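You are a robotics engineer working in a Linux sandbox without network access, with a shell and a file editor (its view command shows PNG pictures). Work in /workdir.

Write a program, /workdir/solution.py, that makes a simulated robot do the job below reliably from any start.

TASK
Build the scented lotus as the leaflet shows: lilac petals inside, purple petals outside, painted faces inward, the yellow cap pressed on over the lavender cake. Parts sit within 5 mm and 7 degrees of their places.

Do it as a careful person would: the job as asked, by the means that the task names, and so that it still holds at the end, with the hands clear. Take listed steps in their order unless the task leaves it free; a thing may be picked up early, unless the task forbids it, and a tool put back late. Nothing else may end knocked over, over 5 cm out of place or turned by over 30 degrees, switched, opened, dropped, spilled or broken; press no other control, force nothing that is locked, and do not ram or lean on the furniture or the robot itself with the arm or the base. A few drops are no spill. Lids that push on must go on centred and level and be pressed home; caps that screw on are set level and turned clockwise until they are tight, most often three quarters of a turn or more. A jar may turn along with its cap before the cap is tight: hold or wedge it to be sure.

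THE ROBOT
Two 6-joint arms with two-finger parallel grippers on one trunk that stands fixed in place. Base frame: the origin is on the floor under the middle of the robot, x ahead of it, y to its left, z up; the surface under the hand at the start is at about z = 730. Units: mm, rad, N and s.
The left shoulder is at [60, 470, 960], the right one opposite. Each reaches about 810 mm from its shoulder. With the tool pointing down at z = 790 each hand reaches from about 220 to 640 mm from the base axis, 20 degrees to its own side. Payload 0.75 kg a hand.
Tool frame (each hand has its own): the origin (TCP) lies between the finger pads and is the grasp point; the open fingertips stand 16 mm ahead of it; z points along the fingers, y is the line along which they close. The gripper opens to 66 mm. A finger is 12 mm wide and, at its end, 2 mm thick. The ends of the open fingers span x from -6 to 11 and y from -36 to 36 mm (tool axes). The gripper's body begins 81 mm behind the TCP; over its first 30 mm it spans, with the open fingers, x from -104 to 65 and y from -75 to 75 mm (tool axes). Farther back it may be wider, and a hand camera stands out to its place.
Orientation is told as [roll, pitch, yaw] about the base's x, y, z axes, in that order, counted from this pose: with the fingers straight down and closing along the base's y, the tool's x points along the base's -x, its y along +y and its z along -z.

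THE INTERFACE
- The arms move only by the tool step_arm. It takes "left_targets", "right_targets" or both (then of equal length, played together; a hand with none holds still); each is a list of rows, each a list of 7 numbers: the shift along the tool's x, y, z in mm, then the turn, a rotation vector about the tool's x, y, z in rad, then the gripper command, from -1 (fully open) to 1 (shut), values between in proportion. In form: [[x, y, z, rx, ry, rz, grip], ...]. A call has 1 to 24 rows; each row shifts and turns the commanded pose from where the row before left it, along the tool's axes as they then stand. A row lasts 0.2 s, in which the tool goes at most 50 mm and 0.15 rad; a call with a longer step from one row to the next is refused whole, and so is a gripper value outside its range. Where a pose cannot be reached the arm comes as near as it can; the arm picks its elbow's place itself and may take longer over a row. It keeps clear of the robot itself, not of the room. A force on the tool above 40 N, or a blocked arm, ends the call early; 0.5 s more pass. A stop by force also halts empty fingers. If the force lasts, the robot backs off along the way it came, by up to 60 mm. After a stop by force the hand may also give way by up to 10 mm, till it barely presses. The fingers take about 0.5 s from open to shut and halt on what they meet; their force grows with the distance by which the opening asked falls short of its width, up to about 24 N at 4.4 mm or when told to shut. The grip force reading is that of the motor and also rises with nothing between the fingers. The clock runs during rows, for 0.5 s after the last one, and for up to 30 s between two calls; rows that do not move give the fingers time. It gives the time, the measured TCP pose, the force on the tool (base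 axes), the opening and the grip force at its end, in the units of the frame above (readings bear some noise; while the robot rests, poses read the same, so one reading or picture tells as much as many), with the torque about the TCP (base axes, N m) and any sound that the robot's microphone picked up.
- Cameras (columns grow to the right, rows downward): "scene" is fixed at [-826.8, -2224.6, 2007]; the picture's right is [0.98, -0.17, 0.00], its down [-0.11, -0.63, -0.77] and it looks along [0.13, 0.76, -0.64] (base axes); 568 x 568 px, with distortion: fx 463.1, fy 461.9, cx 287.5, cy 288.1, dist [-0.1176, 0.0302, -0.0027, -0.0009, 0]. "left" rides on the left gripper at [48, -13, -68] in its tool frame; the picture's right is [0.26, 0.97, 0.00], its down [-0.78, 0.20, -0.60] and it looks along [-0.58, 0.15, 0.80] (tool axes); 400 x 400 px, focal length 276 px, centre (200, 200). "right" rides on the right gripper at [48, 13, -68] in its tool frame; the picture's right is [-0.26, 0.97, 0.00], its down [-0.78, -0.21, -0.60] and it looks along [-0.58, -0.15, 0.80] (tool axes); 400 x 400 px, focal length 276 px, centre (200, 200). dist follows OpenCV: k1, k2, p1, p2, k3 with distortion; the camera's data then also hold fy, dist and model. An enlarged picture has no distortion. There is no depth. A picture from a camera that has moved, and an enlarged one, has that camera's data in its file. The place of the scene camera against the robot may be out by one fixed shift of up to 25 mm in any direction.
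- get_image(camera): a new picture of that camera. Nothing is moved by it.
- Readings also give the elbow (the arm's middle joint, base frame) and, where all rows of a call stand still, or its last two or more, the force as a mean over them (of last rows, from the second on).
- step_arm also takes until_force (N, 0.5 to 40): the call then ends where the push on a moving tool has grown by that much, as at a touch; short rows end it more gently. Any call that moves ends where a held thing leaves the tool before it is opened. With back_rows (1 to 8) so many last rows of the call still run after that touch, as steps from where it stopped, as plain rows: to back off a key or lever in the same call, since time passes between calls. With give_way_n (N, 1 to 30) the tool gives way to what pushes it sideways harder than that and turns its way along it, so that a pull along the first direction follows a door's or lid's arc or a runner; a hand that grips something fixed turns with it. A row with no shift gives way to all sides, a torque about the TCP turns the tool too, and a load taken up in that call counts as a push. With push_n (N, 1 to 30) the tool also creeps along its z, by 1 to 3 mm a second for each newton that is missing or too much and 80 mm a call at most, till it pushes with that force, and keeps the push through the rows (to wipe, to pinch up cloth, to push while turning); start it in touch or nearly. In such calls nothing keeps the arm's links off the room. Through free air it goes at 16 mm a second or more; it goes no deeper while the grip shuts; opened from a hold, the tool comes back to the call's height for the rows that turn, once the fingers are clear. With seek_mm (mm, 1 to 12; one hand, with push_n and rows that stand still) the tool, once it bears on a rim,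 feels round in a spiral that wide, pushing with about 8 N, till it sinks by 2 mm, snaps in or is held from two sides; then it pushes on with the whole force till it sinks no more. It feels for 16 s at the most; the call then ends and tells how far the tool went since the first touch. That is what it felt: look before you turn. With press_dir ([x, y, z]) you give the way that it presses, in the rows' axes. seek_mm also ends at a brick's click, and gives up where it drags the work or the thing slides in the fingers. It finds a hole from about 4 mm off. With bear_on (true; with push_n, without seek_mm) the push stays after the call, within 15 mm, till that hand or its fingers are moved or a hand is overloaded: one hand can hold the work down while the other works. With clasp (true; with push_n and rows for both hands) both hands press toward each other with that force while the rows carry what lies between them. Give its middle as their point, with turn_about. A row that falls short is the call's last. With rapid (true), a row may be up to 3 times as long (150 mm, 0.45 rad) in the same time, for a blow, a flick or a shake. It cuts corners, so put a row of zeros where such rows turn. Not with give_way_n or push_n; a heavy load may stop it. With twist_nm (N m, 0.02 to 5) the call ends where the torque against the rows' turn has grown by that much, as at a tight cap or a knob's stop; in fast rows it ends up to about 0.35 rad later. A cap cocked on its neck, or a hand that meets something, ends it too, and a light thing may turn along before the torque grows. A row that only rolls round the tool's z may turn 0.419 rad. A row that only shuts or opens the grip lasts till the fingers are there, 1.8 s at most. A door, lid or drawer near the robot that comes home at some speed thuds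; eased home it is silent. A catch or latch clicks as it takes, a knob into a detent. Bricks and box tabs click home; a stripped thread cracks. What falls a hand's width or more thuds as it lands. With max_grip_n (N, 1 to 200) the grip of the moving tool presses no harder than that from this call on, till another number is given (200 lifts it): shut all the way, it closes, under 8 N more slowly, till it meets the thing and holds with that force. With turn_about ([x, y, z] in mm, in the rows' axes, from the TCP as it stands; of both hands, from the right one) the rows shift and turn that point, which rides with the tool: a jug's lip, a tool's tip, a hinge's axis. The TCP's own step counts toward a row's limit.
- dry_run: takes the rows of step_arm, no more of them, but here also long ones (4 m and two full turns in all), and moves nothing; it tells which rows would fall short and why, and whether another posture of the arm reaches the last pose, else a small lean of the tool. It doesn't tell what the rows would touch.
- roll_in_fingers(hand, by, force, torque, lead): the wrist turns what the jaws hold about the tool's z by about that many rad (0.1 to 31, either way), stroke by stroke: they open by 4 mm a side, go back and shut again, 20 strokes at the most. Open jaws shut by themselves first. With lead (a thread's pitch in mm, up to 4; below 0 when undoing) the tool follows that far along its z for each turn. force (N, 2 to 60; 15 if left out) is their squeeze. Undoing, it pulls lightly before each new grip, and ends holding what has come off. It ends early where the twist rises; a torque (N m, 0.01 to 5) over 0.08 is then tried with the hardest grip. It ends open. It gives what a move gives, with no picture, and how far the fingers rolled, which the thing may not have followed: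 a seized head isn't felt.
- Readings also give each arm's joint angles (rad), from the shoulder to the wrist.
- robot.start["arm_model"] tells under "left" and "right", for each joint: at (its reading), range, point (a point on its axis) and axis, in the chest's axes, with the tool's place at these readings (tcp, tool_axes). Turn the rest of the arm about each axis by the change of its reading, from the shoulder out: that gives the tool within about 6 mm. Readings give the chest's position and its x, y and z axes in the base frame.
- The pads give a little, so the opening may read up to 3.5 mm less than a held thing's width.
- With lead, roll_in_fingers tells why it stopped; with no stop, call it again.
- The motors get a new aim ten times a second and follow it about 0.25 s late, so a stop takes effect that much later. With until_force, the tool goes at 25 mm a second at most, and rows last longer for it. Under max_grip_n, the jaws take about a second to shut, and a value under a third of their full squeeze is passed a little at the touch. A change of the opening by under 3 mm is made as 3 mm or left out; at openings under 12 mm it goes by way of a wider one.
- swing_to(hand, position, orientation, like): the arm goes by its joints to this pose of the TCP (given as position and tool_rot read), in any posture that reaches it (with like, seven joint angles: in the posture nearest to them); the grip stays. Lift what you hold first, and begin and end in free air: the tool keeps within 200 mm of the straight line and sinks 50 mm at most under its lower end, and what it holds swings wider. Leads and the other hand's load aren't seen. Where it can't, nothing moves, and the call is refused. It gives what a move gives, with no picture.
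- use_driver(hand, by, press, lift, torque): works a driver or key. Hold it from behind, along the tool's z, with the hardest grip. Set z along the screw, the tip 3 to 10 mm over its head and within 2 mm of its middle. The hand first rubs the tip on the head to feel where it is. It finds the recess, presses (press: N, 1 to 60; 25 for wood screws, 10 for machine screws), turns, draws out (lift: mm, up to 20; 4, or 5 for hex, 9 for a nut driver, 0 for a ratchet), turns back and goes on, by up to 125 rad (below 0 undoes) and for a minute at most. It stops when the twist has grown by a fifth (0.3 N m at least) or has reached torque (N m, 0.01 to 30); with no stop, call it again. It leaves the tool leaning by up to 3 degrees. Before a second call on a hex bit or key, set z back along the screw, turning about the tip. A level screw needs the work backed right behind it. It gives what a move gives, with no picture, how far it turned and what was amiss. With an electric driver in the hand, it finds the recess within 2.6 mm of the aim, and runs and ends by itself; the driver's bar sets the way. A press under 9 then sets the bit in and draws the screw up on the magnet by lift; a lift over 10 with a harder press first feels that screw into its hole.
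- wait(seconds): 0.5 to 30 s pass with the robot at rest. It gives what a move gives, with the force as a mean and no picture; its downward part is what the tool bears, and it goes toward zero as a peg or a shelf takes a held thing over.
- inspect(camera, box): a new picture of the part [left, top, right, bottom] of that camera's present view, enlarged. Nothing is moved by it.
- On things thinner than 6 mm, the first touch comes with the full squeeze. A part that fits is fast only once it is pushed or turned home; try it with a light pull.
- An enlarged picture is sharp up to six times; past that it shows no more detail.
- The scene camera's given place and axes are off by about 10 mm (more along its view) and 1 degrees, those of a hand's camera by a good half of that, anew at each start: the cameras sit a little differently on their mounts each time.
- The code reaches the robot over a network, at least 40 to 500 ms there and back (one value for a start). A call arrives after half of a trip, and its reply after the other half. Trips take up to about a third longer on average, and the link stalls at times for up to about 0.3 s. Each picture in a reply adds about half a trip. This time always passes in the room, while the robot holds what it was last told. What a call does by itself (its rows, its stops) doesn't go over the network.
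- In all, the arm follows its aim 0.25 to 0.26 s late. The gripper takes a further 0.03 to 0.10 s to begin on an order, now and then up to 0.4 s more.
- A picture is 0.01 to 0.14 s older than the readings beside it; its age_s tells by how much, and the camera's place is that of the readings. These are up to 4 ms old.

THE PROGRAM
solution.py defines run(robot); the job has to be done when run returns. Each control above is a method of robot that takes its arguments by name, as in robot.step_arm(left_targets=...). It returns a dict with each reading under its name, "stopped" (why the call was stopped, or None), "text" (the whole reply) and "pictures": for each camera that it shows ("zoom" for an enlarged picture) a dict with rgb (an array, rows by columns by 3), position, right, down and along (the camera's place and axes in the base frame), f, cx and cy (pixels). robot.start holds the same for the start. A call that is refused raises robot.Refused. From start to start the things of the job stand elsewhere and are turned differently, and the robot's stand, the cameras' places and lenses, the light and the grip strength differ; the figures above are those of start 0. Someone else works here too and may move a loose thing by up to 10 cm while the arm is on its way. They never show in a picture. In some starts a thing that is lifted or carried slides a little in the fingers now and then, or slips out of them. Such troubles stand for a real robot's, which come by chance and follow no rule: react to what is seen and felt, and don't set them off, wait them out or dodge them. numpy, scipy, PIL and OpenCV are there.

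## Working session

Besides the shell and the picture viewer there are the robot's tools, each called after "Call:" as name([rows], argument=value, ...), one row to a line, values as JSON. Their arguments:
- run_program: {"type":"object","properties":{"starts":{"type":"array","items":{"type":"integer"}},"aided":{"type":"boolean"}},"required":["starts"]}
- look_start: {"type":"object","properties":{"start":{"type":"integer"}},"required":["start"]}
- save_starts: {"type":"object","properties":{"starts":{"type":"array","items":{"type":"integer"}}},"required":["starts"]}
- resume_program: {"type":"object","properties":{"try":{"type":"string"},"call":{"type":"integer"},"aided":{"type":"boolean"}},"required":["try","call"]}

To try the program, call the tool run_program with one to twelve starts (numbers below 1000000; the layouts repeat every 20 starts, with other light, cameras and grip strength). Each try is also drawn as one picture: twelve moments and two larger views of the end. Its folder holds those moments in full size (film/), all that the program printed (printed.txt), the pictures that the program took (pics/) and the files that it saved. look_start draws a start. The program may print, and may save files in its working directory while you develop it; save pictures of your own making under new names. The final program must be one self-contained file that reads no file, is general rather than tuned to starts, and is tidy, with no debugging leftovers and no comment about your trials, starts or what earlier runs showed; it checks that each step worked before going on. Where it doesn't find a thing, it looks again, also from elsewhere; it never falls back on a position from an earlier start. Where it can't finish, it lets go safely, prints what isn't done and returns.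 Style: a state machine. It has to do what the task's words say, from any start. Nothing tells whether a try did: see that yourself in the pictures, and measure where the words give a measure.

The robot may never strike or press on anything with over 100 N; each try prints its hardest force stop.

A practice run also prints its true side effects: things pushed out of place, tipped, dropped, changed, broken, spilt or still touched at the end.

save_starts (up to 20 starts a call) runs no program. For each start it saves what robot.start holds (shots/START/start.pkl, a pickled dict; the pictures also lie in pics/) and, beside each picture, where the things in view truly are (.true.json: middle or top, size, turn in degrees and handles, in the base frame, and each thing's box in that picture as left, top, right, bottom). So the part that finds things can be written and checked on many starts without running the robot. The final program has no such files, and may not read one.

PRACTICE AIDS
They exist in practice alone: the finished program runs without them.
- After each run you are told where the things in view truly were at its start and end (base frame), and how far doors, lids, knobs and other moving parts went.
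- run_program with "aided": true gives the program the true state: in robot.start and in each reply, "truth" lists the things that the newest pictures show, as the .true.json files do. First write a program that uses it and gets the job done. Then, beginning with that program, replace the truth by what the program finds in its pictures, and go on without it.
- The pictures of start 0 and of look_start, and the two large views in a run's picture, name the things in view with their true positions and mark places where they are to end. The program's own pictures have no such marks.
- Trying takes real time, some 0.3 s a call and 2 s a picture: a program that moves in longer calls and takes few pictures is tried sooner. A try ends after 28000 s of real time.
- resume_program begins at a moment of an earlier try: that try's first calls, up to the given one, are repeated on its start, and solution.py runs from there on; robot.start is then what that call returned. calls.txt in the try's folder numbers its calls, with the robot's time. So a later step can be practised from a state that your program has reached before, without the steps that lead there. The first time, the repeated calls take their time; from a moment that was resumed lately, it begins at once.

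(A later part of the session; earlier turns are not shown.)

```bash
cd /workdir && cat src/d_rig.py src/e_arm.py
```

```text
# ------------------------------------------------------------- calibration

class Rig:
    """Estimates how the arms and cameras truly stand, from sightings of the fingers and the base.

    Per hand: six joint offsets, the sag of four joints under weight, and the camera's place on its mount."""

    SPREAD = np.r_[[0.03] * 6, [0.008] * 4, 5, 4, 6, [0.008] * 3]
    JOINT_NOISE = 0.0011

    def __init__(self, level):
        self.state = {hand: np.zeros(16) for hand in HANDS}
        self.level = self.first_level = level
        self.mounts = {}
        self.places = []
        self.sightings = []

    @staticmethod
    def _bends(hand, q):
        moment = hand_moment(hand, q)
        sag = np.diag([0, np.sin(q[1] + UPPER_BEND), np.sin(q[1] + q[2]), moment[3], moment[4], 0])
        return np.hstack([np.eye(6), sag[:, 1:5]])

    def true_joints(self, hand, q):
        return q + self._bends(hand, q) @ self.state[hand][:10]

    def read_joints(self, hand, true):
        q = 2 * true - self.true_joints(hand, true)
        return q + true - self.true_joints(hand, q)

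    def tool(self, hand, q):
        return forward(hand, self.true_joints(hand, q))

    def mount(self, hand):
        return nudge(MOUNT[hand], self.state[hand][10:])

    def base(self, index=-1):
        x, y, yaw = self.places[index]
        return shift(x, y, self.level) @ turn(Z, yaw)

    def add_mount(self, hand, mount, info):
        self.mounts[hand] = mount, info
        self.solve()

    def new_place(self, pose):
        self.places.append(np.r_[pose[:2, 3], heading(pose[:, 0])])

    def add_sighting(self, hand, q, base_in_camera, covariance):
        self.sightings.append((hand, q, len(self.places) - 1, base_in_camera, covariance))
        self.solve()

    def sighting_terms(self, hand, q, place, base_in_camera, covariance):
        """Misfit of one sighting, its change with the hand's 16 numbers, and its covariance."""
        true = self.true_joints(hand, q)
        tool = forward(hand, true)
        camera = tool @ self.mount(hand)
        seen = camera @ base_in_camera
        by_joint = jacobian(hand, true, seen[:3, 3])
        R = tool[:3, :3]
        by_mount = np.block([[R, -skew(seen[:3, 3] - camera[:3, 3]) @ R], [np.zeros((3, 3)), R]])
        return (gap(self.base(place), seen), np.hstack([by_joint @ self._bends(hand, q), by_mount]),
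                covariance + self.JOINT_NOISE ** 2 * by_joint @ by_joint.T)

    def solve(self):
        size = 33 + 3 * len(self.places)
        columns = {"left": np.arange(16), "right": np.arange(16, 32)}
        for _ in range(2):
            prior = np.r_[self.SPREAD, self.SPREAD, 2.0, [1e3] * (size - 33)] ** -2.0
            now = np.r_[self.state["left"], self.state["right"], self.level - self.first_level, np.zeros(size - 33)]
            info, push = np.diag(prior), -prior * now
            for hand, (mount, weight) in self.mounts.items():
                cells = columns[hand][10:]
                info[np.ix_(cells, cells)] += weight
                push[cells] += weight @ gap(self.mount(hand), mount)
            for sighting in self.sightings:
                misfit, rows, covariance = self.sighting_terms(*sighting)
                first = 33 + 3 * sighting[2]
                cells = np.r_[columns[sighting[0]], 32, first:first + 3]
                rows = np.hstack([rows, -np.eye(6)[:, [2, 0, 1, 5]]])
                weight = np.linalg.inv(covariance)
                weight = weight / (1 + misfit @ weight @ misfit / 60 * (sighting is not self.sightings[-1]))
                info[np.ix_(cells, cells)] += rows.T @ weight @ rows
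                push[cells] -= rows.T @ weight @ misfit
            step = np.linalg.solve(info, push)
            for hand in HANDS:
                self.state[hand] = self.state[hand] + step[columns[hand]]
            self.level += step[32]
            self.places = [place + step[33 + 3 * i:36 + 3 * i] for i, place in enumerate(self.places)]


# ------------------------------------------------------------------ motion

class Setback(Exception):
    """A step did not work; the state machine decides what to do about it."""


class Lost(Setback):
    """A thing is not where it was thought to be."""


def box_distances(points, boxes):
    outside = np.maximum(np.maximum(boxes[:, 0] - points[:, None], points[:, None] - boxes[:, 1]), 0)
    return np.sqrt((outside ** 2).sum(2))


def box_corners(boxes):
    picks = np.array([[i, j, k] for i in (0, 1) for j in (0, 1) for k in (0, 1)])
    return boxes[:, picks, np.arange(3)]


class Arm:
    """One arm, moved in calibrated coordinates, with its friction and droop led by the command."""

    def __init__(self, cell, hand):
        self.cell, self.hand = cell, hand
        self.command = self.q
        self.grip = -1.0
        self.trim = np.zeros((2, 6))
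        self.strain = np.zeros(6)
        self.load = None
        self.tone = np.full(3, 130.0)

    @property
    def other(self):
        return self.cell.arms[HANDS[self.hand == "left"]]

    @property
    def q(self):
        return np.array(self.cell.reading[self.hand + "_joint angles"])[[0, 1, 3, 4, 5, 6]]

    @property
    def opening(self):
        return self.cell.reading[self.hand + "_grip_width"]

    @property
    def pose(self):
        return self.cell.rig.tool(self.hand, self.q)

    @property
    def camera(self):
        return self.pose @ self.cell.rig.mount(self.hand)

    def joints_for(self, pose):
        true = backward(self.hand, pose)
        if true is None:
            return None
        q = self.cell.rig.read_joints(self.hand, true)
        return q if (q > JOINT_MIN).all() and (q < JOINT_MAX).all() else None

    def joints_near(self, pose, pivot):
        """Joint angles for the pose, leaned towards the shoulder about the pivot as little as the reach demands."""
        axis = unit(np.cross(Z, SHOULDER[self.hand] - pivot))
        for angle in rad(np.arange(0, 30, 0.25)):
            q = self.joints_for(about(pivot, axis * angle) @ pose)
            if q is not None and q[2] > 0.45:
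                return q
        return None

    # ----- room

    def outline(self, q):
        """Points on the hand, the forearm and what the hand holds."""
        tool, _, origins = chain(self.hand, self.cell.rig.true_joints(self.hand, q))
        corners = box_corners(Fingers(self.opening).boxes(self.hand))
        points = np.vstack([corners.reshape(-1, 3), corners.mean(1)] + ([] if self.load is None else [self.load]))
        forearm = np.linspace(origins[2], origins[3], 8)[:, None] + 30 * np.vstack([np.eye(3), -np.eye(3)])
        return np.vstack([apply(tool, points), forearm.reshape(-1, 3)])

    def room(self, ignore=(), opening=None, alone=False):
        """A function that tells how much free room the arm has at given joint angles."""
        points = self.cell.obstacles(ignore)
        neighbour = self.other.outline(self.other.q)[:0 if alone else None]
        slack = np.r_[np.zeros(len(points)), np.full(len(neighbour), 25.0)]
        points = np.vstack([points, neighbour])
        boxes = Fingers(self.opening if opening is None else opening).boxes(self.hand)
        corners = box_corners(boxes).reshape(-1, 3)
        carried = np.zeros((0, 3)) if self.load is None else self.load

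        def at(q):
            tool, _, origins = chain(self.hand, self.cell.rig.true_joints(self.hand, q))
            local = apply(inverse(tool), points)
            near = np.linalg.norm(local + 60 * Z, axis=1) < 250
            gaps = [60.0, apply(tool, np.vstack([corners, carried]))[:, 2].min() - self.cell.rig.level - self.cell.unseen + 6]
            if near.any():
                gaps.append((box_distances(local[near], boxes).min(1) - slack[near]).min())
                if len(carried):
                    gaps.append((np.linalg.norm(local[near, None] - carried, axis=2).min(1) - slack[near]).min() - 4)
            link = origins[3] - origins[2]
            share = np.clip((points - origins[2]) @ link / (link @ link), 0, 1)
            gaps.append((np.linalg.norm(points - origins[2] - share[:, None] * link, axis=1) - slack).min(initial=99) - 35)
            return min(gaps)
        return at

    # ----- rows

    def _lead(self, q):
        """How far the command must lead each joint for it to move down (first row) or up."""
        lever, upper = hand_moment(self.hand, q), np.sin(q[1] + UPPER_BEND)
        down = np.array([-2.7, -26.5 - 27 * upper, -16, -6, -4.3, -3.5]) + lever * [0, -5, 2.4, -6, -7.2, 0]
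        up = np.array([2.9, 2.5 - 9 * upper, -0.5, 6, 4.5, 4]) + lever * [0, -2.5, 4, -4, -4, 0]
        return np.array([down, up]) / 1000 + self.trim

    def send(self, commands, **options):
        """Plays commanded joint angles, one a row."""
        poses = [forward(self.hand, q) for q in [self.command, *commands]]
        rows = [[*map(float, gap(np.eye(4), inverse(a) @ b)), self.grip] for a, b in zip(poses, poses[1:])]
        for first in range(0, len(rows), 24):
            reply = self.cell.call("step_arm", **{self.hand + "_targets": rows[first:first + 24]}, **options)
            if reply["stopped"] or any("out of reach" in key for key in reply):
                self.anchor()
                raise Setback(f"the {self.hand} arm was stopped: {reply['stopped'] or 'out of reach'}")
        self.command = commands[-1]

    def anchor(self):
        """Makes the commanded pose known by setting it to where the arm stands."""
        self.command, self.strain = self.q + self._lead(self.q).mean(0), np.zeros(6)
        pose = forward(self.hand, self.command)
        angles = Rotation.from_matrix((pose @ DOWN)[:3, :3]).as_euler("xyz")
        self.cell.call("swing_to", hand=self.hand, position=pose[:3, 3].tolist(), orientation=angles.tolist(),
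                       like=np.insert(self.command, 2, 0).tolist())

    def follow(self, path, learn=False, force=NONE, point=NONE):
        """Moves through these joint angles, and ends with a point that rides with the tool pushing with a force."""
        path = [self.q, *path]
        strain = jacobian(self.hand, path[-1], apply(forward(self.hand, path[-1]), point))[:3].T @ force / STIFFNESS
        lead, sense, commands = self.command - self.strain - path[0], np.zeros(6), []
        for i, (a, b) in enumerate(zip(path, path[1:])):
            ahead = path[min(i + 4, len(path) - 1)] - path[max(0, min(i, len(path) - 5))]
            sense = np.where(np.abs(ahead) > 0.0007, np.sign(ahead), sense)
            down, up = self._lead(b)
            lead = np.where(sense > 0, up, np.where(sense < 0, down, np.clip(lead, down, up)))
            commands += [a + lead, b + lead][i > 0:]
        commands = commands + np.linspace(self.strain, strain, len(commands) + 1)[1:]
        self.strain = strain
        self.send([*commands, commands[-1]])
        if learn:
            self.trim += 0.15 * np.array([sense < 0, sense > 0]) * np.clip(path[-1] - self.q, -0.01, 0.01)

    def between(self, a, b, step=36.0):
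        """Joint angles from a to b, so close that the tool goes at most one step from each to the next."""
        poses = [forward(self.hand, q) for q in np.linspace(a, b, 7)]
        moves = np.array([gap(p, q) for p, q in zip(poses, poses[1:])])
        count = int(6 * max(np.linalg.norm(moves[:, :3], axis=1).max(), 330 * np.linalg.norm(moves[:, 3:], axis=1).max()) / step) + 1
        return list(np.linspace(a, b, count + 1)[1:])

    def line(self, start, goal, step, pivot=None):
        """Joint angles along a straight line between two tool poses; None if part of it is out of reach.

        With a pivot (tool axes) the tool may lean about that point where the line runs out of reach."""
        move = gap(start, goal)
        count = int(max(np.linalg.norm(move[:3]), 250 * np.linalg.norm(move[3:])) / step) + 1
        poses = [nudge(start, move * k / count) for k in range(1, count + 1)]
        path = [self.joints_for(p) if pivot is None else self.joints_near(p, apply(p, pivot)) for p in poses]
        return None if any(q is None for q in path) else path

    def slide(self, goal, step=12.0, pivot=None):
        path = self.line(self.pose, goal, step, pivot)
        if path is None:
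            raise Setback(f"the {self.hand} arm cannot reach along its line")
        self.follow(path)

    def settle(self, goal, point=(0, 0, 0), tolerance=(1.0, 1.0, 1.5), tries=4):
        """Nudges the tool until a point that rides with it is where the goal puts it (tolerance in tool axes)."""
        target = self.joints_for(goal)
        if target is None:
            raise Setback(f"the {self.hand} arm cannot reach its goal")
        for _ in range(tries):
            error = inverse(goal) @ self.pose
            if (np.abs(apply(error, np.array(point)) - point) < tolerance).all() and np.abs(target - self.q).max() < 0.014:
                return
            move = np.where(np.abs(target - self.q) > 0.0012, target - self.q, 0)
            self.follow(self.between(self.q, self.q + move / 2, 8) + self.between(self.q + move / 2, self.q + move, 8), True)

    def route(self, goal, ignore=()):
        """A path to the goal that keeps clear of everything known, rising on the way if it must."""
        room, start = self.room(ignore), self.q
        ends = [(self.cell.rig.tool(self.hand, q), q, room(q) - 2) for q in (start, goal)]

        def clear(q):
            tool = self.cell.rig.tool(self.hand, q)
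            return room(q) >= min(22, *(free + 0.1 * np.linalg.norm(gap(tool, pose) * [1, 1, 1, 150, 150, 150]) for pose, _, free in ends))

        def raised(pose, q):
            straight = [self.joints_near(p, p[:3, 3]) for p in (lifted(pose, 70), pose @ shift(0, 0, -70), lifted(pose, 150))]
            folded = [np.clip(q + np.array([0, -1, -0.2, 0, 1.2, 0]) * a, JOINT_MIN, JOINT_MAX) for a in (0.3, 0.6)]
            return [[]] + [[v] for v in straight + folded if v is not None] + [[v, folded[1]] for v in straight[:2] if v is not None]

        options = [[start, *a, *b[::-1], goal] for a in raised(*ends[0][:2]) for b in raised(*ends[1][:2])]
        options.sort(key=lambda stops: np.abs(np.diff(stops, axis=0)).dot([3, 3, 2, 1, 1, 0.3]).sum())
        checked = {}
        for stops in options:
            for a, b in zip(stops, stops[1:]):
                key = a.tobytes() + b.tobytes()
                if key not in checked:
                    checked[key] = all(clear(q) for q in self.between(a, b, 16))
                if not checked[key]:
                    break
            else:
                return [q for a, b in zip(stops, stops[1:]) for q in self.between(a, b)]
        return None

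    def go(self, goal, ignore=()):
        path = self.route(goal, ignore)
        if path is None:
            raise Setback(f"the {self.hand} arm finds no free way")
        steps = [self.q, *path]
        eased = [0.6 * steps[0] + 0.4 * steps[1], *path[:-1], 0.5 * (steps[-2] + goal), 0.15 * steps[-2] + 0.85 * goal, goal]
        self.follow(eased)

    def set_opening(self, width, **options):
        self.grip = float(np.clip(1 - width / 33.0, -1, 1))
        self.send([self.command] * 3, **options)

    def shut(self, force):
        self.grip = 1.0
        self.send([self.command] * (4 if force > 100 else 9), max_grip_n=force)

    def relax(self):
        """Takes the push off the joints, leaving the tool where it is."""
        start, self.strain = self.command, np.zeros(6)
        self.send(list(np.linspace(start, self.q + self._lead(self.q).mean(0), 4)[1:]))

    # ----- looking

    def view_joints(self, target, azimuth, elevation, distance, room, pixel=(200, 115)):
        """The easiest free posture in which the camera sees the target from the given side."""
        sight = -direction(azimuth, elevation)
        mount = self.cell.rig.mount(self.hand)
        aimed = rotation(swing(mount[:3, :3] @ unit(np.array([pixel[0] - 200, pixel[1] - 200, 276.0])), sight))
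        options = []
        for roll in np.arange(0, 2 * np.pi, 0.2):
            R = rotation(sight * roll) @ aimed
            q = self.joints_for(frame(R, target - sight * distance - R @ mount[:3, 3]))
            if q is not None and q[2] > 0.5 and q[4] > 0.35:
                options.append((0.5 * abs(q[3]) + 0.25 * np.abs(q - self.q).sum() + 2 * R[2, 2], q))
        return next((q for _, q in sorted(options, key=lambda o: o[0]) if room(q) > 25), None)

    def face(self, target, sides):
        """Goes to the first of the sides (azimuth, elevation, distance) that can be had."""
        room = self.room()
        for side in sides:
            q = self.view_joints(target, *side, room)
            if q is not None and self.route(q) is not None:
                self.go(q)
                return True
        return False

    def view(self, picture, q=None, opening=None):
        tool = self.cell.rig.tool(self.hand, self.q if q is None else q)
        view = View(picture, tool @ self.cell.rig.mount(self.hand), self.tone)
        fingers = Fingers(self.opening if opening is None else opening)
        for side in (1, -1):
            view.cover(apply(tool, np.vstack([fingers.corners(side, 0), fingers.corners(side, 62)])), int(1 + view.f / 140))
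        return view

    def look(self):
        return self.view(self.cell.robot.get_image(camera=self.hand)["pictures"][self.hand])

    def zoom(self, points, margin=12):
        """An enlarged view of the points."""
        local = apply(inverse(self.camera), points)
        pixels = np.clip(local[:, :2] / np.maximum(local[:, 2:], 1) * 276 + 200, 0, 400)
        size = int(np.clip(np.ptp(pixels, axis=0).max() + 2 * margin, 67, 400))
        corner = np.clip((pixels.min(0) + pixels.max(0) - size) / 2, 0, 400 - size).astype(int)
        box = [*corner.tolist(), *(corner + size).tolist()]
        return self.view(self.cell.robot.inspect(camera=self.hand, box=box)["pictures"]["zoom"])
```

```bash
cd /workdir && cat src/f_cell.py src/g_find.py src/h_plan.py
```

```text
# -------------------------------------------------------- the robot's world

TABLE = 730.0


class Part:
    """A part of the kit. Loose, it has a place; built in, a seat on the base; in a hand, neither."""

    def __init__(self, model, place):
        self.model, self.place, self.seat = model, place, None


class Cell:
    """The link to the robot, the calibration and what is known of the things."""

    def __init__(self, robot):
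        self.robot, self.reading = robot, robot.start
        self.rig = Rig(TABLE + 9)
        self.base = None
        self.parts = []
        self.fixtures = []
        self.unseen = 165.0
        self.arms = {hand: Arm(self, hand) for hand in HANDS}

    def call(self, control, **arguments):
        try:
            self.reading = getattr(self.robot, control)(**arguments)
        except self.robot.Refused as refusal:
            raise Setback(f"{control} was refused: {refusal}")
        return self.reading

    def standing(self, ignore=()):
        """The model and pose of each part that is not in a hand."""
        return [(p.model, p.place if p.seat is None else self.base @ p.seat) for p in self.parts
                if p not in ignore and (p.place is not None or p.seat is not None)]

    def built(self):
        return [part for part in self.parts if part.seat is not None]

    def obstacles(self, ignore=()):
        """Points on everything known. Parts, sockets (by number) and the 'disc' can be left out."""
        groups = [np.zeros((0, 3)), *self.fixtures] + [apply(pose, model.points) for model, pose in self.standing(ignore)]
        if self.base is not None:
            pieces = [("disc", BASE.disc_points), *enumerate(BASE.socket_points)]
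            groups += [apply(self.base, points) for name, points in pieces if name not in ignore]
        return np.vstack(groups)

    def screen(self, ignore=(), extra=()):
        """A function that tells which points the parts (and extra bodies) hide from an eye."""
        bodies = [(model, inverse(pose)) for model, pose in [*self.standing(ignore), *extra]]

        def hidden(points, eye):
            covered = np.zeros(len(points), bool)
            for model, back in bodies:
                covered |= model.covers(apply(back, points), apply(back, eye))
            return covered
        return hidden


def calibrate_mount(arm, picture):
    """Finds the camera's true place on the hand from the fingers in its picture."""
    view, fingers = View(picture, MOUNT[arm.hand]), Fingers(arm.opening)
    edges = fingers.edges(None)
    _, _, normals, side = image_normals(view, edges)
    outward = 3 * normals * side[:, None]
    shifts = np.mgrid[-18:19, -12:13, -18:19:2].reshape(3, -1).T
    pixels = view.project(edges[None, ::2, :3] + shifts[:, None])
    shade = cv2.GaussianBlur(np.log(view.channels[..., 0] + 15), (0, 0), 1.0)
    score = np.clip(sample(shade, pixels + outward[::2]) - sample(shade, pixels - outward[::2]), -0.3, 0.5).mean(1)
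    fit = Fit([view], fingers, shift(*shifts[score.argmax()]), [6] * 3 + [0.008] * 3, [1, 0.7, 0.5, 0.3, 0.2])
    if fit.match < 0.6:
        return False
    mount = inverse(fit.pose) @ MOUNT[arm.hand]
    carry = np.block([[np.eye(3), skew(mount[:3, 3])], [np.zeros((3, 3)), np.eye(3)]])
    covariance = np.linalg.inv(fit.info + 1e-6 * np.eye(6)) + np.diag([0.15] * 3 + [0.002] * 3) ** 2
    arm.cell.rig.add_mount(arm.hand, mount, carry.T @ np.linalg.inv(covariance) @ carry)
    return True


def greenness(view):
    r, g, b = np.moveaxis(cv2.GaussianBlur(view.rgb, (0, 0), 1.2), 2, 0) + 4
    return np.clip((g / np.maximum(r, b) - 1.08) / 0.12, 0, 1)


def spot_base(views, level):
    """The middle of a green disc of the base's size, and how well it shows."""
    grid = np.mgrid[100:900:5, -500:500:5].transpose(1, 2, 0)
    points = np.dstack([grid, np.full(grid.shape[:2], level + BASE.FLOOR)])
    votes = sum(view.shows(points) * (2 * sample(greenness(view), view.project(points)) - 1) for view in views)
    radius = 5 * np.hypot(*np.mgrid[-25:26, -25:26])
    kernel = np.where(radius < BASE.RADIUS, 1.0, -0.5 * (radius < 125)) / (radius < BASE.RADIUS).sum()
    score = cv2.filter2D(np.clip(votes, -1, 1), -1, kernel, borderType=cv2.BORDER_CONSTANT)
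    score -= cv2.filter2D(np.clip(votes, -1, 0), -1, np.minimum(kernel, 0), borderType=cv2.BORDER_CONSTANT) * 0.7
    best = np.unravel_index(score.argmax(), score.shape)
    return np.r_[grid[best], level], score[best]


def base_outline(pose):
    return apply(pose, np.vstack([circle(BASE.RADIUS, z, (0, 0), (0, 0), count=12)[:, :3] for z in (0, 45)]))


def about_eye(view, pose, slide, swing):
    """Covariance of a thing's seeming pose when the camera's own place and aim are unsure."""
    carry = np.block([[np.eye(3), -skew(pose[:3, 3] - view.eye)], [np.zeros((3, 3)), np.eye(3)]])
    return carry @ np.diag([slide ** 2] * 3 + [swing ** 2] * 3) @ carry.T


def search_base(view, level, hidden=None):
    """The base's pose in one picture, with nothing known beforehand."""
    centre, score = spot_base([view], level)
    if score < 0.35:
        return None
    spread = about_eye(view, shift(*centre), 15, 0.05) + np.diag([0, 0, 0, 0, 0, 0.01])
    fits = [Fit([view], BASE, shift(*centre) @ turn(Z, rad(a)), spread, [7, 5, 4, 3, 2, 1.5, 1], hidden) for a in range(0, 72, 12)]
    return max(fits, key=lambda fit: fit.match)


def calibrate_on_base(arm, view):
    """Finds the base in the view, measures it on an enlarged picture and hands that to the calibration."""
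    rig, fit = arm.cell.rig, None
    if any(sighting[0] == arm.hand for sighting in rig.sightings):
        fit = Fit([view], BASE, rig.base(), about_eye(view, rig.base(), 10, 0.04), [6, 5, 4, 3, 2, 1.5, 1])
    if fit is None or fit.match < 0.55:
        fit = search_base(view, rig.level)
    if fit is None or fit.match < 0.5:
        return False
    pose = same_way(fit.pose, rig.base()) if rig.places else fit.pose
    close = arm.zoom(base_outline(pose))
    fit = Fit([close], BASE, pose, about_eye(close, pose, 10, 0.04), [1.5, 1, 0.7, 0.5, 0.35])
    log("calib", arm.hand, fit.match, fit.pose[:3, 3])
    if fit.match < 0.5:
        return False
    if not rig.places:
        rig.new_place(fit.pose)
    covariance = np.linalg.inv(fit.info + 1e-6 * np.eye(6)) + np.diag([0.2] * 3 + [0.0015] * 3) ** 2
    rig.add_sighting(arm.hand, arm.q, inverse(close.pose) @ fit.pose, covariance)
    return True


# ----------------------------------------------------------- finding parts

def ramp(value, low, high):
    return np.clip((value - low) / (high - low), 0, 1)


def board_tone(views, base):
    """The colour in which a camera shows the grey board round the base."""
    ring = apply(base, np.vstack([circle(r, 0, UP, UP, count=40)[:, :3] for r in (125, 140)]))
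    return np.median(np.vstack([sample(view.rgb, view.project(ring))[view.shows(ring)] for view in views]), 0)


def tints(view):
    """Per pixel: brightness of the weaker of green and blue, and red and blue against green."""
    r, g, b = np.moveaxis((cv2.GaussianBlur(view.rgb, (0, 0), 0.6) + 3) / (view.tone + 3).astype(np.float32), 2, 0)
    return np.minimum(g, b), np.log(r / g), np.log(b / g)


def colour_mask(view, model):
    """How much each pixel looks like the part, from 0 to 1. Both kinds of petal share one mask."""
    white, red, blue = tints(view)
    if model is CUP:
        return ramp(white, 0.75, 1.5)
    if model is CAP:
        return ramp(-blue, 0.7, 0.95) * ramp(red, -0.1, 0.05) * ramp(-red, -0.5, -0.35)
    if model is CAKE:
        return ramp(blue, 0.12, 0.28) * ramp(blue - red, 0.03, 0.13)
    petal = ramp(blue, 0.0, 0.15) * ramp(red, 0.12, 0.25) * ramp(red - blue, -0.14, -0.04)
    return cv2.morphologyEx(petal, cv2.MORPH_CLOSE, np.ones((5, 5)))


def peaks(spots, scores, least, apart, most):
    """Indices of the best spots that lie well apart."""
    chosen, scores = [], scores.copy()
    while len(chosen) < most and scores.max(initial=least) > least:
        chosen.append(scores.argmax())
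        scores[np.linalg.norm(spots - spots[chosen[-1]], axis=1) < apart] = least
    return chosen


def floor_grid(centre, half, step=3.0):
    xs, ys = (np.arange(-h, h + 1, step) for h in half)
    return centre + np.stack(np.broadcast_arrays(xs[:, None], ys, 0.0), 2)


def round_candidates(views, model, grid):
    """Spots at which the pictures show a patch of the part's colour and size (the cup: its bright rim)."""
    ring = np.array([direction(a) for a in np.arange(12) * np.pi / 6])
    total, seen = np.zeros(grid.shape[:2]), np.zeros(grid.shape[:2])
    for view in views:
        mask, score = colour_mask(view, model), np.zeros(grid.shape[:2])
        tops = grid + model.length * (1 if model is CUP else 0.65) * Z
        shown = view.shows(tops)
        tops = tops[shown][:, None]
        if model is CUP:
            inner, lip, outer = (sample(mask, view.project(tops + r * ring)) for r in (10, 18, 29))
            score[shown] = np.clip(2.5 * (lip - np.maximum(inner, outer)), -0.5, 1).mean(1)
        else:
            size = view.f / np.maximum(apply(inverse(view.pose), tops)[..., 2:], 1) * ring[:, :2]
            inner, outer = (sample(mask, view.project(tops) + r * size) for r in (0.6 * model.radius, 1.2 * model.radius + 9))
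            score[shown] = (inner - outer).mean(1)
        total += 0.3 * score + 0.7 * cv2.dilate(score, np.ones((5, 5))) * shown
        seen += shown
    spots, scores = grid.reshape(-1, 3), (total / (seen + 0.6)).ravel()
    return [(spots[i], scores[i]) for i in peaks(spots, scores, 0.2, 40, 3)]


def mask_share(views, masks, points):
    """For each row of points the share that falls on the masks, over all pictures that show them."""
    total, seen = np.zeros(len(points)), np.zeros(len(points))
    for view, mask in zip(views, masks):
        shown = view.shows(points)
        total += (sample(mask, view.project(points)) * shown).sum(1)
        seen += shown.sum(1)
    return total / (seen + 0.2 * points.shape[1])


def petal_candidates(views, grid):
    """Upright petals whose outline fits the patches of petal colour: (model, pose, score)."""
    masks = [colour_mask(view, LILAC) for view in views]
    depths = [mask * ramp(tints(view)[1], 0.5, 0.7) for view, mask in zip(views, masks)]
    spots = grid.reshape(-1, 3) + HOLDER_FLOOR * Z
    spine = np.linspace(35, 115, 6)[:, None] * Z
    spots = spots[mask_share(views, masks, spots[:, None] + spine) > 0.4]
    purple = mask_share(views, depths, spots[:, None] + spine) > 0.2
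    yaws, found = rad(np.arange(0, 180, 20)), []
    for model, own in ((LILAC, spots[~purple]), (PURPLE, spots[purple])):
        heights = np.linspace(30, model.length - 12, 8)
        inside = np.array([[0, k * model.half_width(z), z] for z in heights for k in (-0.75, 0, 0.75)])
        outside = np.array([[0, k * (model.half_width(z) + 7), z] for z in heights for k in (-1, 1)] +
                           [[0, y, z] for y in (-8, 0, 8) for z in (2, model.length + 12)])
        inner, outer = (np.array([mask_share(views, masks, own[:, None] + apply(turn(Z, yaw), p)) for yaw in yaws])
                        for p in (inside, outside))
        scores = inner - 0.8 * outer
        found += [(model, shift(*own[i]) @ turn(Z, yaws[scores[:, i].argmax()]), scores[:, i].max())
                  for i in peaks(own, scores.max(0), 0.3, 35, 8)]
    return found


# ---------------------------------------------------------------- planning

PAD = np.array([3.5, 0, 13.0])
LEAST_ROOM = 3.0


@dataclass(frozen=True)
class Handling:
    """How a kind of part is gripped and fitted. Heights count from the part's underside."""
    hold: float        # height of the finger pads on the part
    width: float       # its width there
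    opening: float     # opening of the fingers on the way to it
    squeeze: float     # grip force
    travel: float      # how far it goes in after it meets its mouth
    push: float        # force that seats it


HANDLING = {
    CUP: Handling(21.5, 41.0, 60, 15, 10.6, 4),
    CAKE: Handling(26.0, 30.0, 48, 4, 20.0, 0),
    CAP: Handling(13.0, 47.0, 66, 20, 6.0, 20),
    LILAC: Handling(LILAC.length - 75, 4.0, 30, 200, 20.0, 8),
    PURPLE: Handling(PURPLE.length - 75, 4.0, 30, 200, 20.0, 8),
}
SEATS = {CUP: shift(0, 0, 24), CAKE: shift(0, 0, 30), CAP: shift(0, 0, 44)}


@dataclass
class Grasp:
    """An arm, its tool pose on the part, and the part's turn about its own axis when taken and when put."""
    arm: Arm
    grip: np.ndarray
    take: float
    put: float
    cost: float


def petal_seat(socket):
    return BASE.sockets[socket] @ shift(0, 0, -HANDLING[LILAC].travel)


def grip_pose(height, yaw, lean):
    """The tool pointing down at a point on a part's axis, leaned about the line along which the fingers close."""
    return shift(0, 0, height) @ turn(Z, yaw) @ DOWN @ turn(Y, lean) @ shift(*-PAD)


def upright(pose):
    """The pose with its z axis set plumb, about a point 10 mm up the axis."""
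    return about(apply(pose, 10 * Z), swing(pose[:3, 2], Z)) @ pose


def awkwardness(q):
    return 0.2 * abs(q[3]) + 0.05 * abs(q[5]) + 2 * max(0, 0.8 - q[2]) + 2 * max(0, 0.7 - q[4]) + \
        3 * np.maximum(0, 0.15 - np.minimum(q - JOINT_MIN, JOINT_MAX - q)).sum()


def posture_cost(room, postures, ample=25.0):
    """How awkward and how tight these joint angles are; infinite if any of them cannot be had."""
    if any(q is None for q in postures):
        return np.inf
    free = min(room(q) for q in postures)
    return np.inf if free < LEAST_ROOM else max(map(awkwardness, postures)) + 4 * max(0, 1 - free / ample) ** 2


def best_turn(arm, room, pose, grip, ample):
    """The cheapest turn of a round part's frame at which the arm can come down on it: (cost, turn)."""
    options = []
    for angle in rad(np.arange(0, 360, 10)):
        tool = pose @ turn(Z, angle) @ grip
        low = arm.joints_for(tool)
        postures = [low] if low is None else [low, arm.joints_for(lifted(tool, 32)), arm.joints_for(tool @ shift(0, 0, -45))]
        options.append((posture_cost(room, postures, ample), angle))
    return min(options)


def round_grasps(cell, part, target):
    """Ways for one arm to take a round part and put it at the target, best first."""
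    handling, grasps = HANDLING[part.model], []
    for arm in cell.arms.values():
        at_source = arm.room([part], handling.opening, alone=True)
        at_target = arm.room([part, "disc", *(p for p in cell.built() if p.model in SEATS)], handling.width + 4, alone=True)
        for lean in rad(np.array([0, 10, -10, 20, -20, 28, -28, 36, -36, 44, -44, 52, -52])):
            if grasps and 3 * lean ** 2 > min(g.cost for g in grasps):
                break
            grip = grip_pose(handling.hold, 0, lean)
            put_cost, put = best_turn(arm, at_target, target, grip, 8)
            take_cost, take = best_turn(arm, at_source, part.place, grip, 25) if put_cost < np.inf else (np.inf, 0)
            if take_cost < np.inf:
                grasps.append(Grasp(arm, grip, take, put, take_cost + put_cost + 3 * lean ** 2))
    return sorted(grasps, key=lambda g: g.cost)


def petal_grasps(cell, part, target):
    """Ways for one arm to draw a petal from its holder and slide it into the target, best first."""
    handling, grasps, source = HANDLING[part.model], [], upright(part.place)
    for arm in cell.arms.values():
        at_source = arm.room([part], handling.opening, alone=True)
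        at_target = arm.room([part], 12, alone=True)
        for yaw, lean in product(rad(np.array([90, -90])), rad(np.array([0, -6, -12, 5]))):
            grip = grip_pose(handling.hold, yaw, lean)
            q = arm.joints_near(source @ grip, apply(source, 10 * Z))
            if q is None:
                continue
            tilt = np.linalg.norm(gap(source @ grip, cell.rig.tool(arm.hand, q))[3:])
            cost = posture_cost(at_source, [q]) + posture_cost(at_target, [arm.joints_for(target @ shift(0, 0, z) @ grip) for z in (0, 30, 85)])
            if cost < np.inf and tilt < rad(8):
                grasps.append(Grasp(arm, grip, 0, 0, cost + 10 * tilt + 3 * abs(lean + 0.1)))
    return sorted(grasps, key=lambda g: g.cost)


def free_spots(cell):
    """Places on the board between the robot and the base, those with the most room first."""
    points = cell.obstacles()
    spots = [cell.base[:3, 3] + 150 * direction(rad(a)) for a in range(135, 226, 15)]
    rooms = [np.linalg.norm((points - spot)[:, :2], axis=1).min() for spot in spots]
    return [shift(*spots[i]) for i in np.argsort(rooms)[::-1] if rooms[i] > 45]


@dataclass
class Stroke:
    """A move of the base by an arm that holds one of the empty outer sockets: its legs are lists of base poses."""
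    arm: Arm
    grip: np.ndarray
    legs: list
    cost: float


SOCKET_OPENING = 46.0


def base_legs(start, socket, centre, angle, axle):
    """Turns the base like a trailer, which asks little twist of the fingers: pull, swing about the axle, push back."""
    first = direction(heading(start[:, 0]) + rad(36) * socket)
    last = rotation(Z * angle) @ first
    ways = np.array([first, last])
    wanted = centre - axle * last - (start[:3, 3] - axle * first)
    pull, push = np.clip(np.linalg.solve(ways @ ways.T + 0.01 * np.eye(2), ways @ wanted), -75, 75)
    pulled = shift(*pull * first) @ start
    swung = [about(pulled[:3, 3] - axle * first, Z * a) @ pulled for a in np.linspace(0, angle, 17)[1:]]

    def straight(pose, way):
        return [shift(*share * way) @ pose for share in np.linspace(0, 1, 7)[1:]]
    return [straight(start, pull * first), swung[:8], swung[8:], straight(swung[-1], push * last)]


def base_strokes(cell, sockets, centre, angle, axle):
    """Ways to turn the base by the angle, or by a part of it, and leave its middle at the centre; best first."""
    strokes = []
    for share in (1, 0.6, 0.35):
        for arm, socket in product(cell.arms.values(), sockets):
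            sweeping = arm.room([*cell.built(), "disc", *range(10)], SOCKET_OPENING, alone=True)
            gripping = arm.room([socket], SOCKET_OPENING, alone=True)
            legs = base_legs(cell.base, socket, centre, np.clip(angle, -rad(85), rad(85)) * share, axle)
            miss = np.linalg.norm(legs[-1][-1][:3, 3] - centre)
            for yaw, lean in product((0, np.pi), rad(np.array([-30, -20, -10, 0, 10, 20]))):
                grip = BASE.sockets[socket] @ shift(0, 0, -11) @ turn(Y, lean) @ grip_pose(0, yaw, 0)
                cost = posture_cost(gripping, [arm.joints_for(cell.base @ grip @ shift(0, 0, -z)) for z in (0, 25, 50)])
                if cost < np.inf:
                    tools = [pose @ grip for leg in legs for pose in leg[1::2]]
                    cost += posture_cost(sweeping, [arm.joints_for(tool) for tool in [*tools, tools[-1] @ shift(0, 0, -45)]])
                if cost < np.inf:
                    strokes.append(Stroke(arm, grip, legs, cost + abs(lean) + miss / 10))
        if strokes:
            break
    return sorted(strokes, key=lambda s: s.cost)
```

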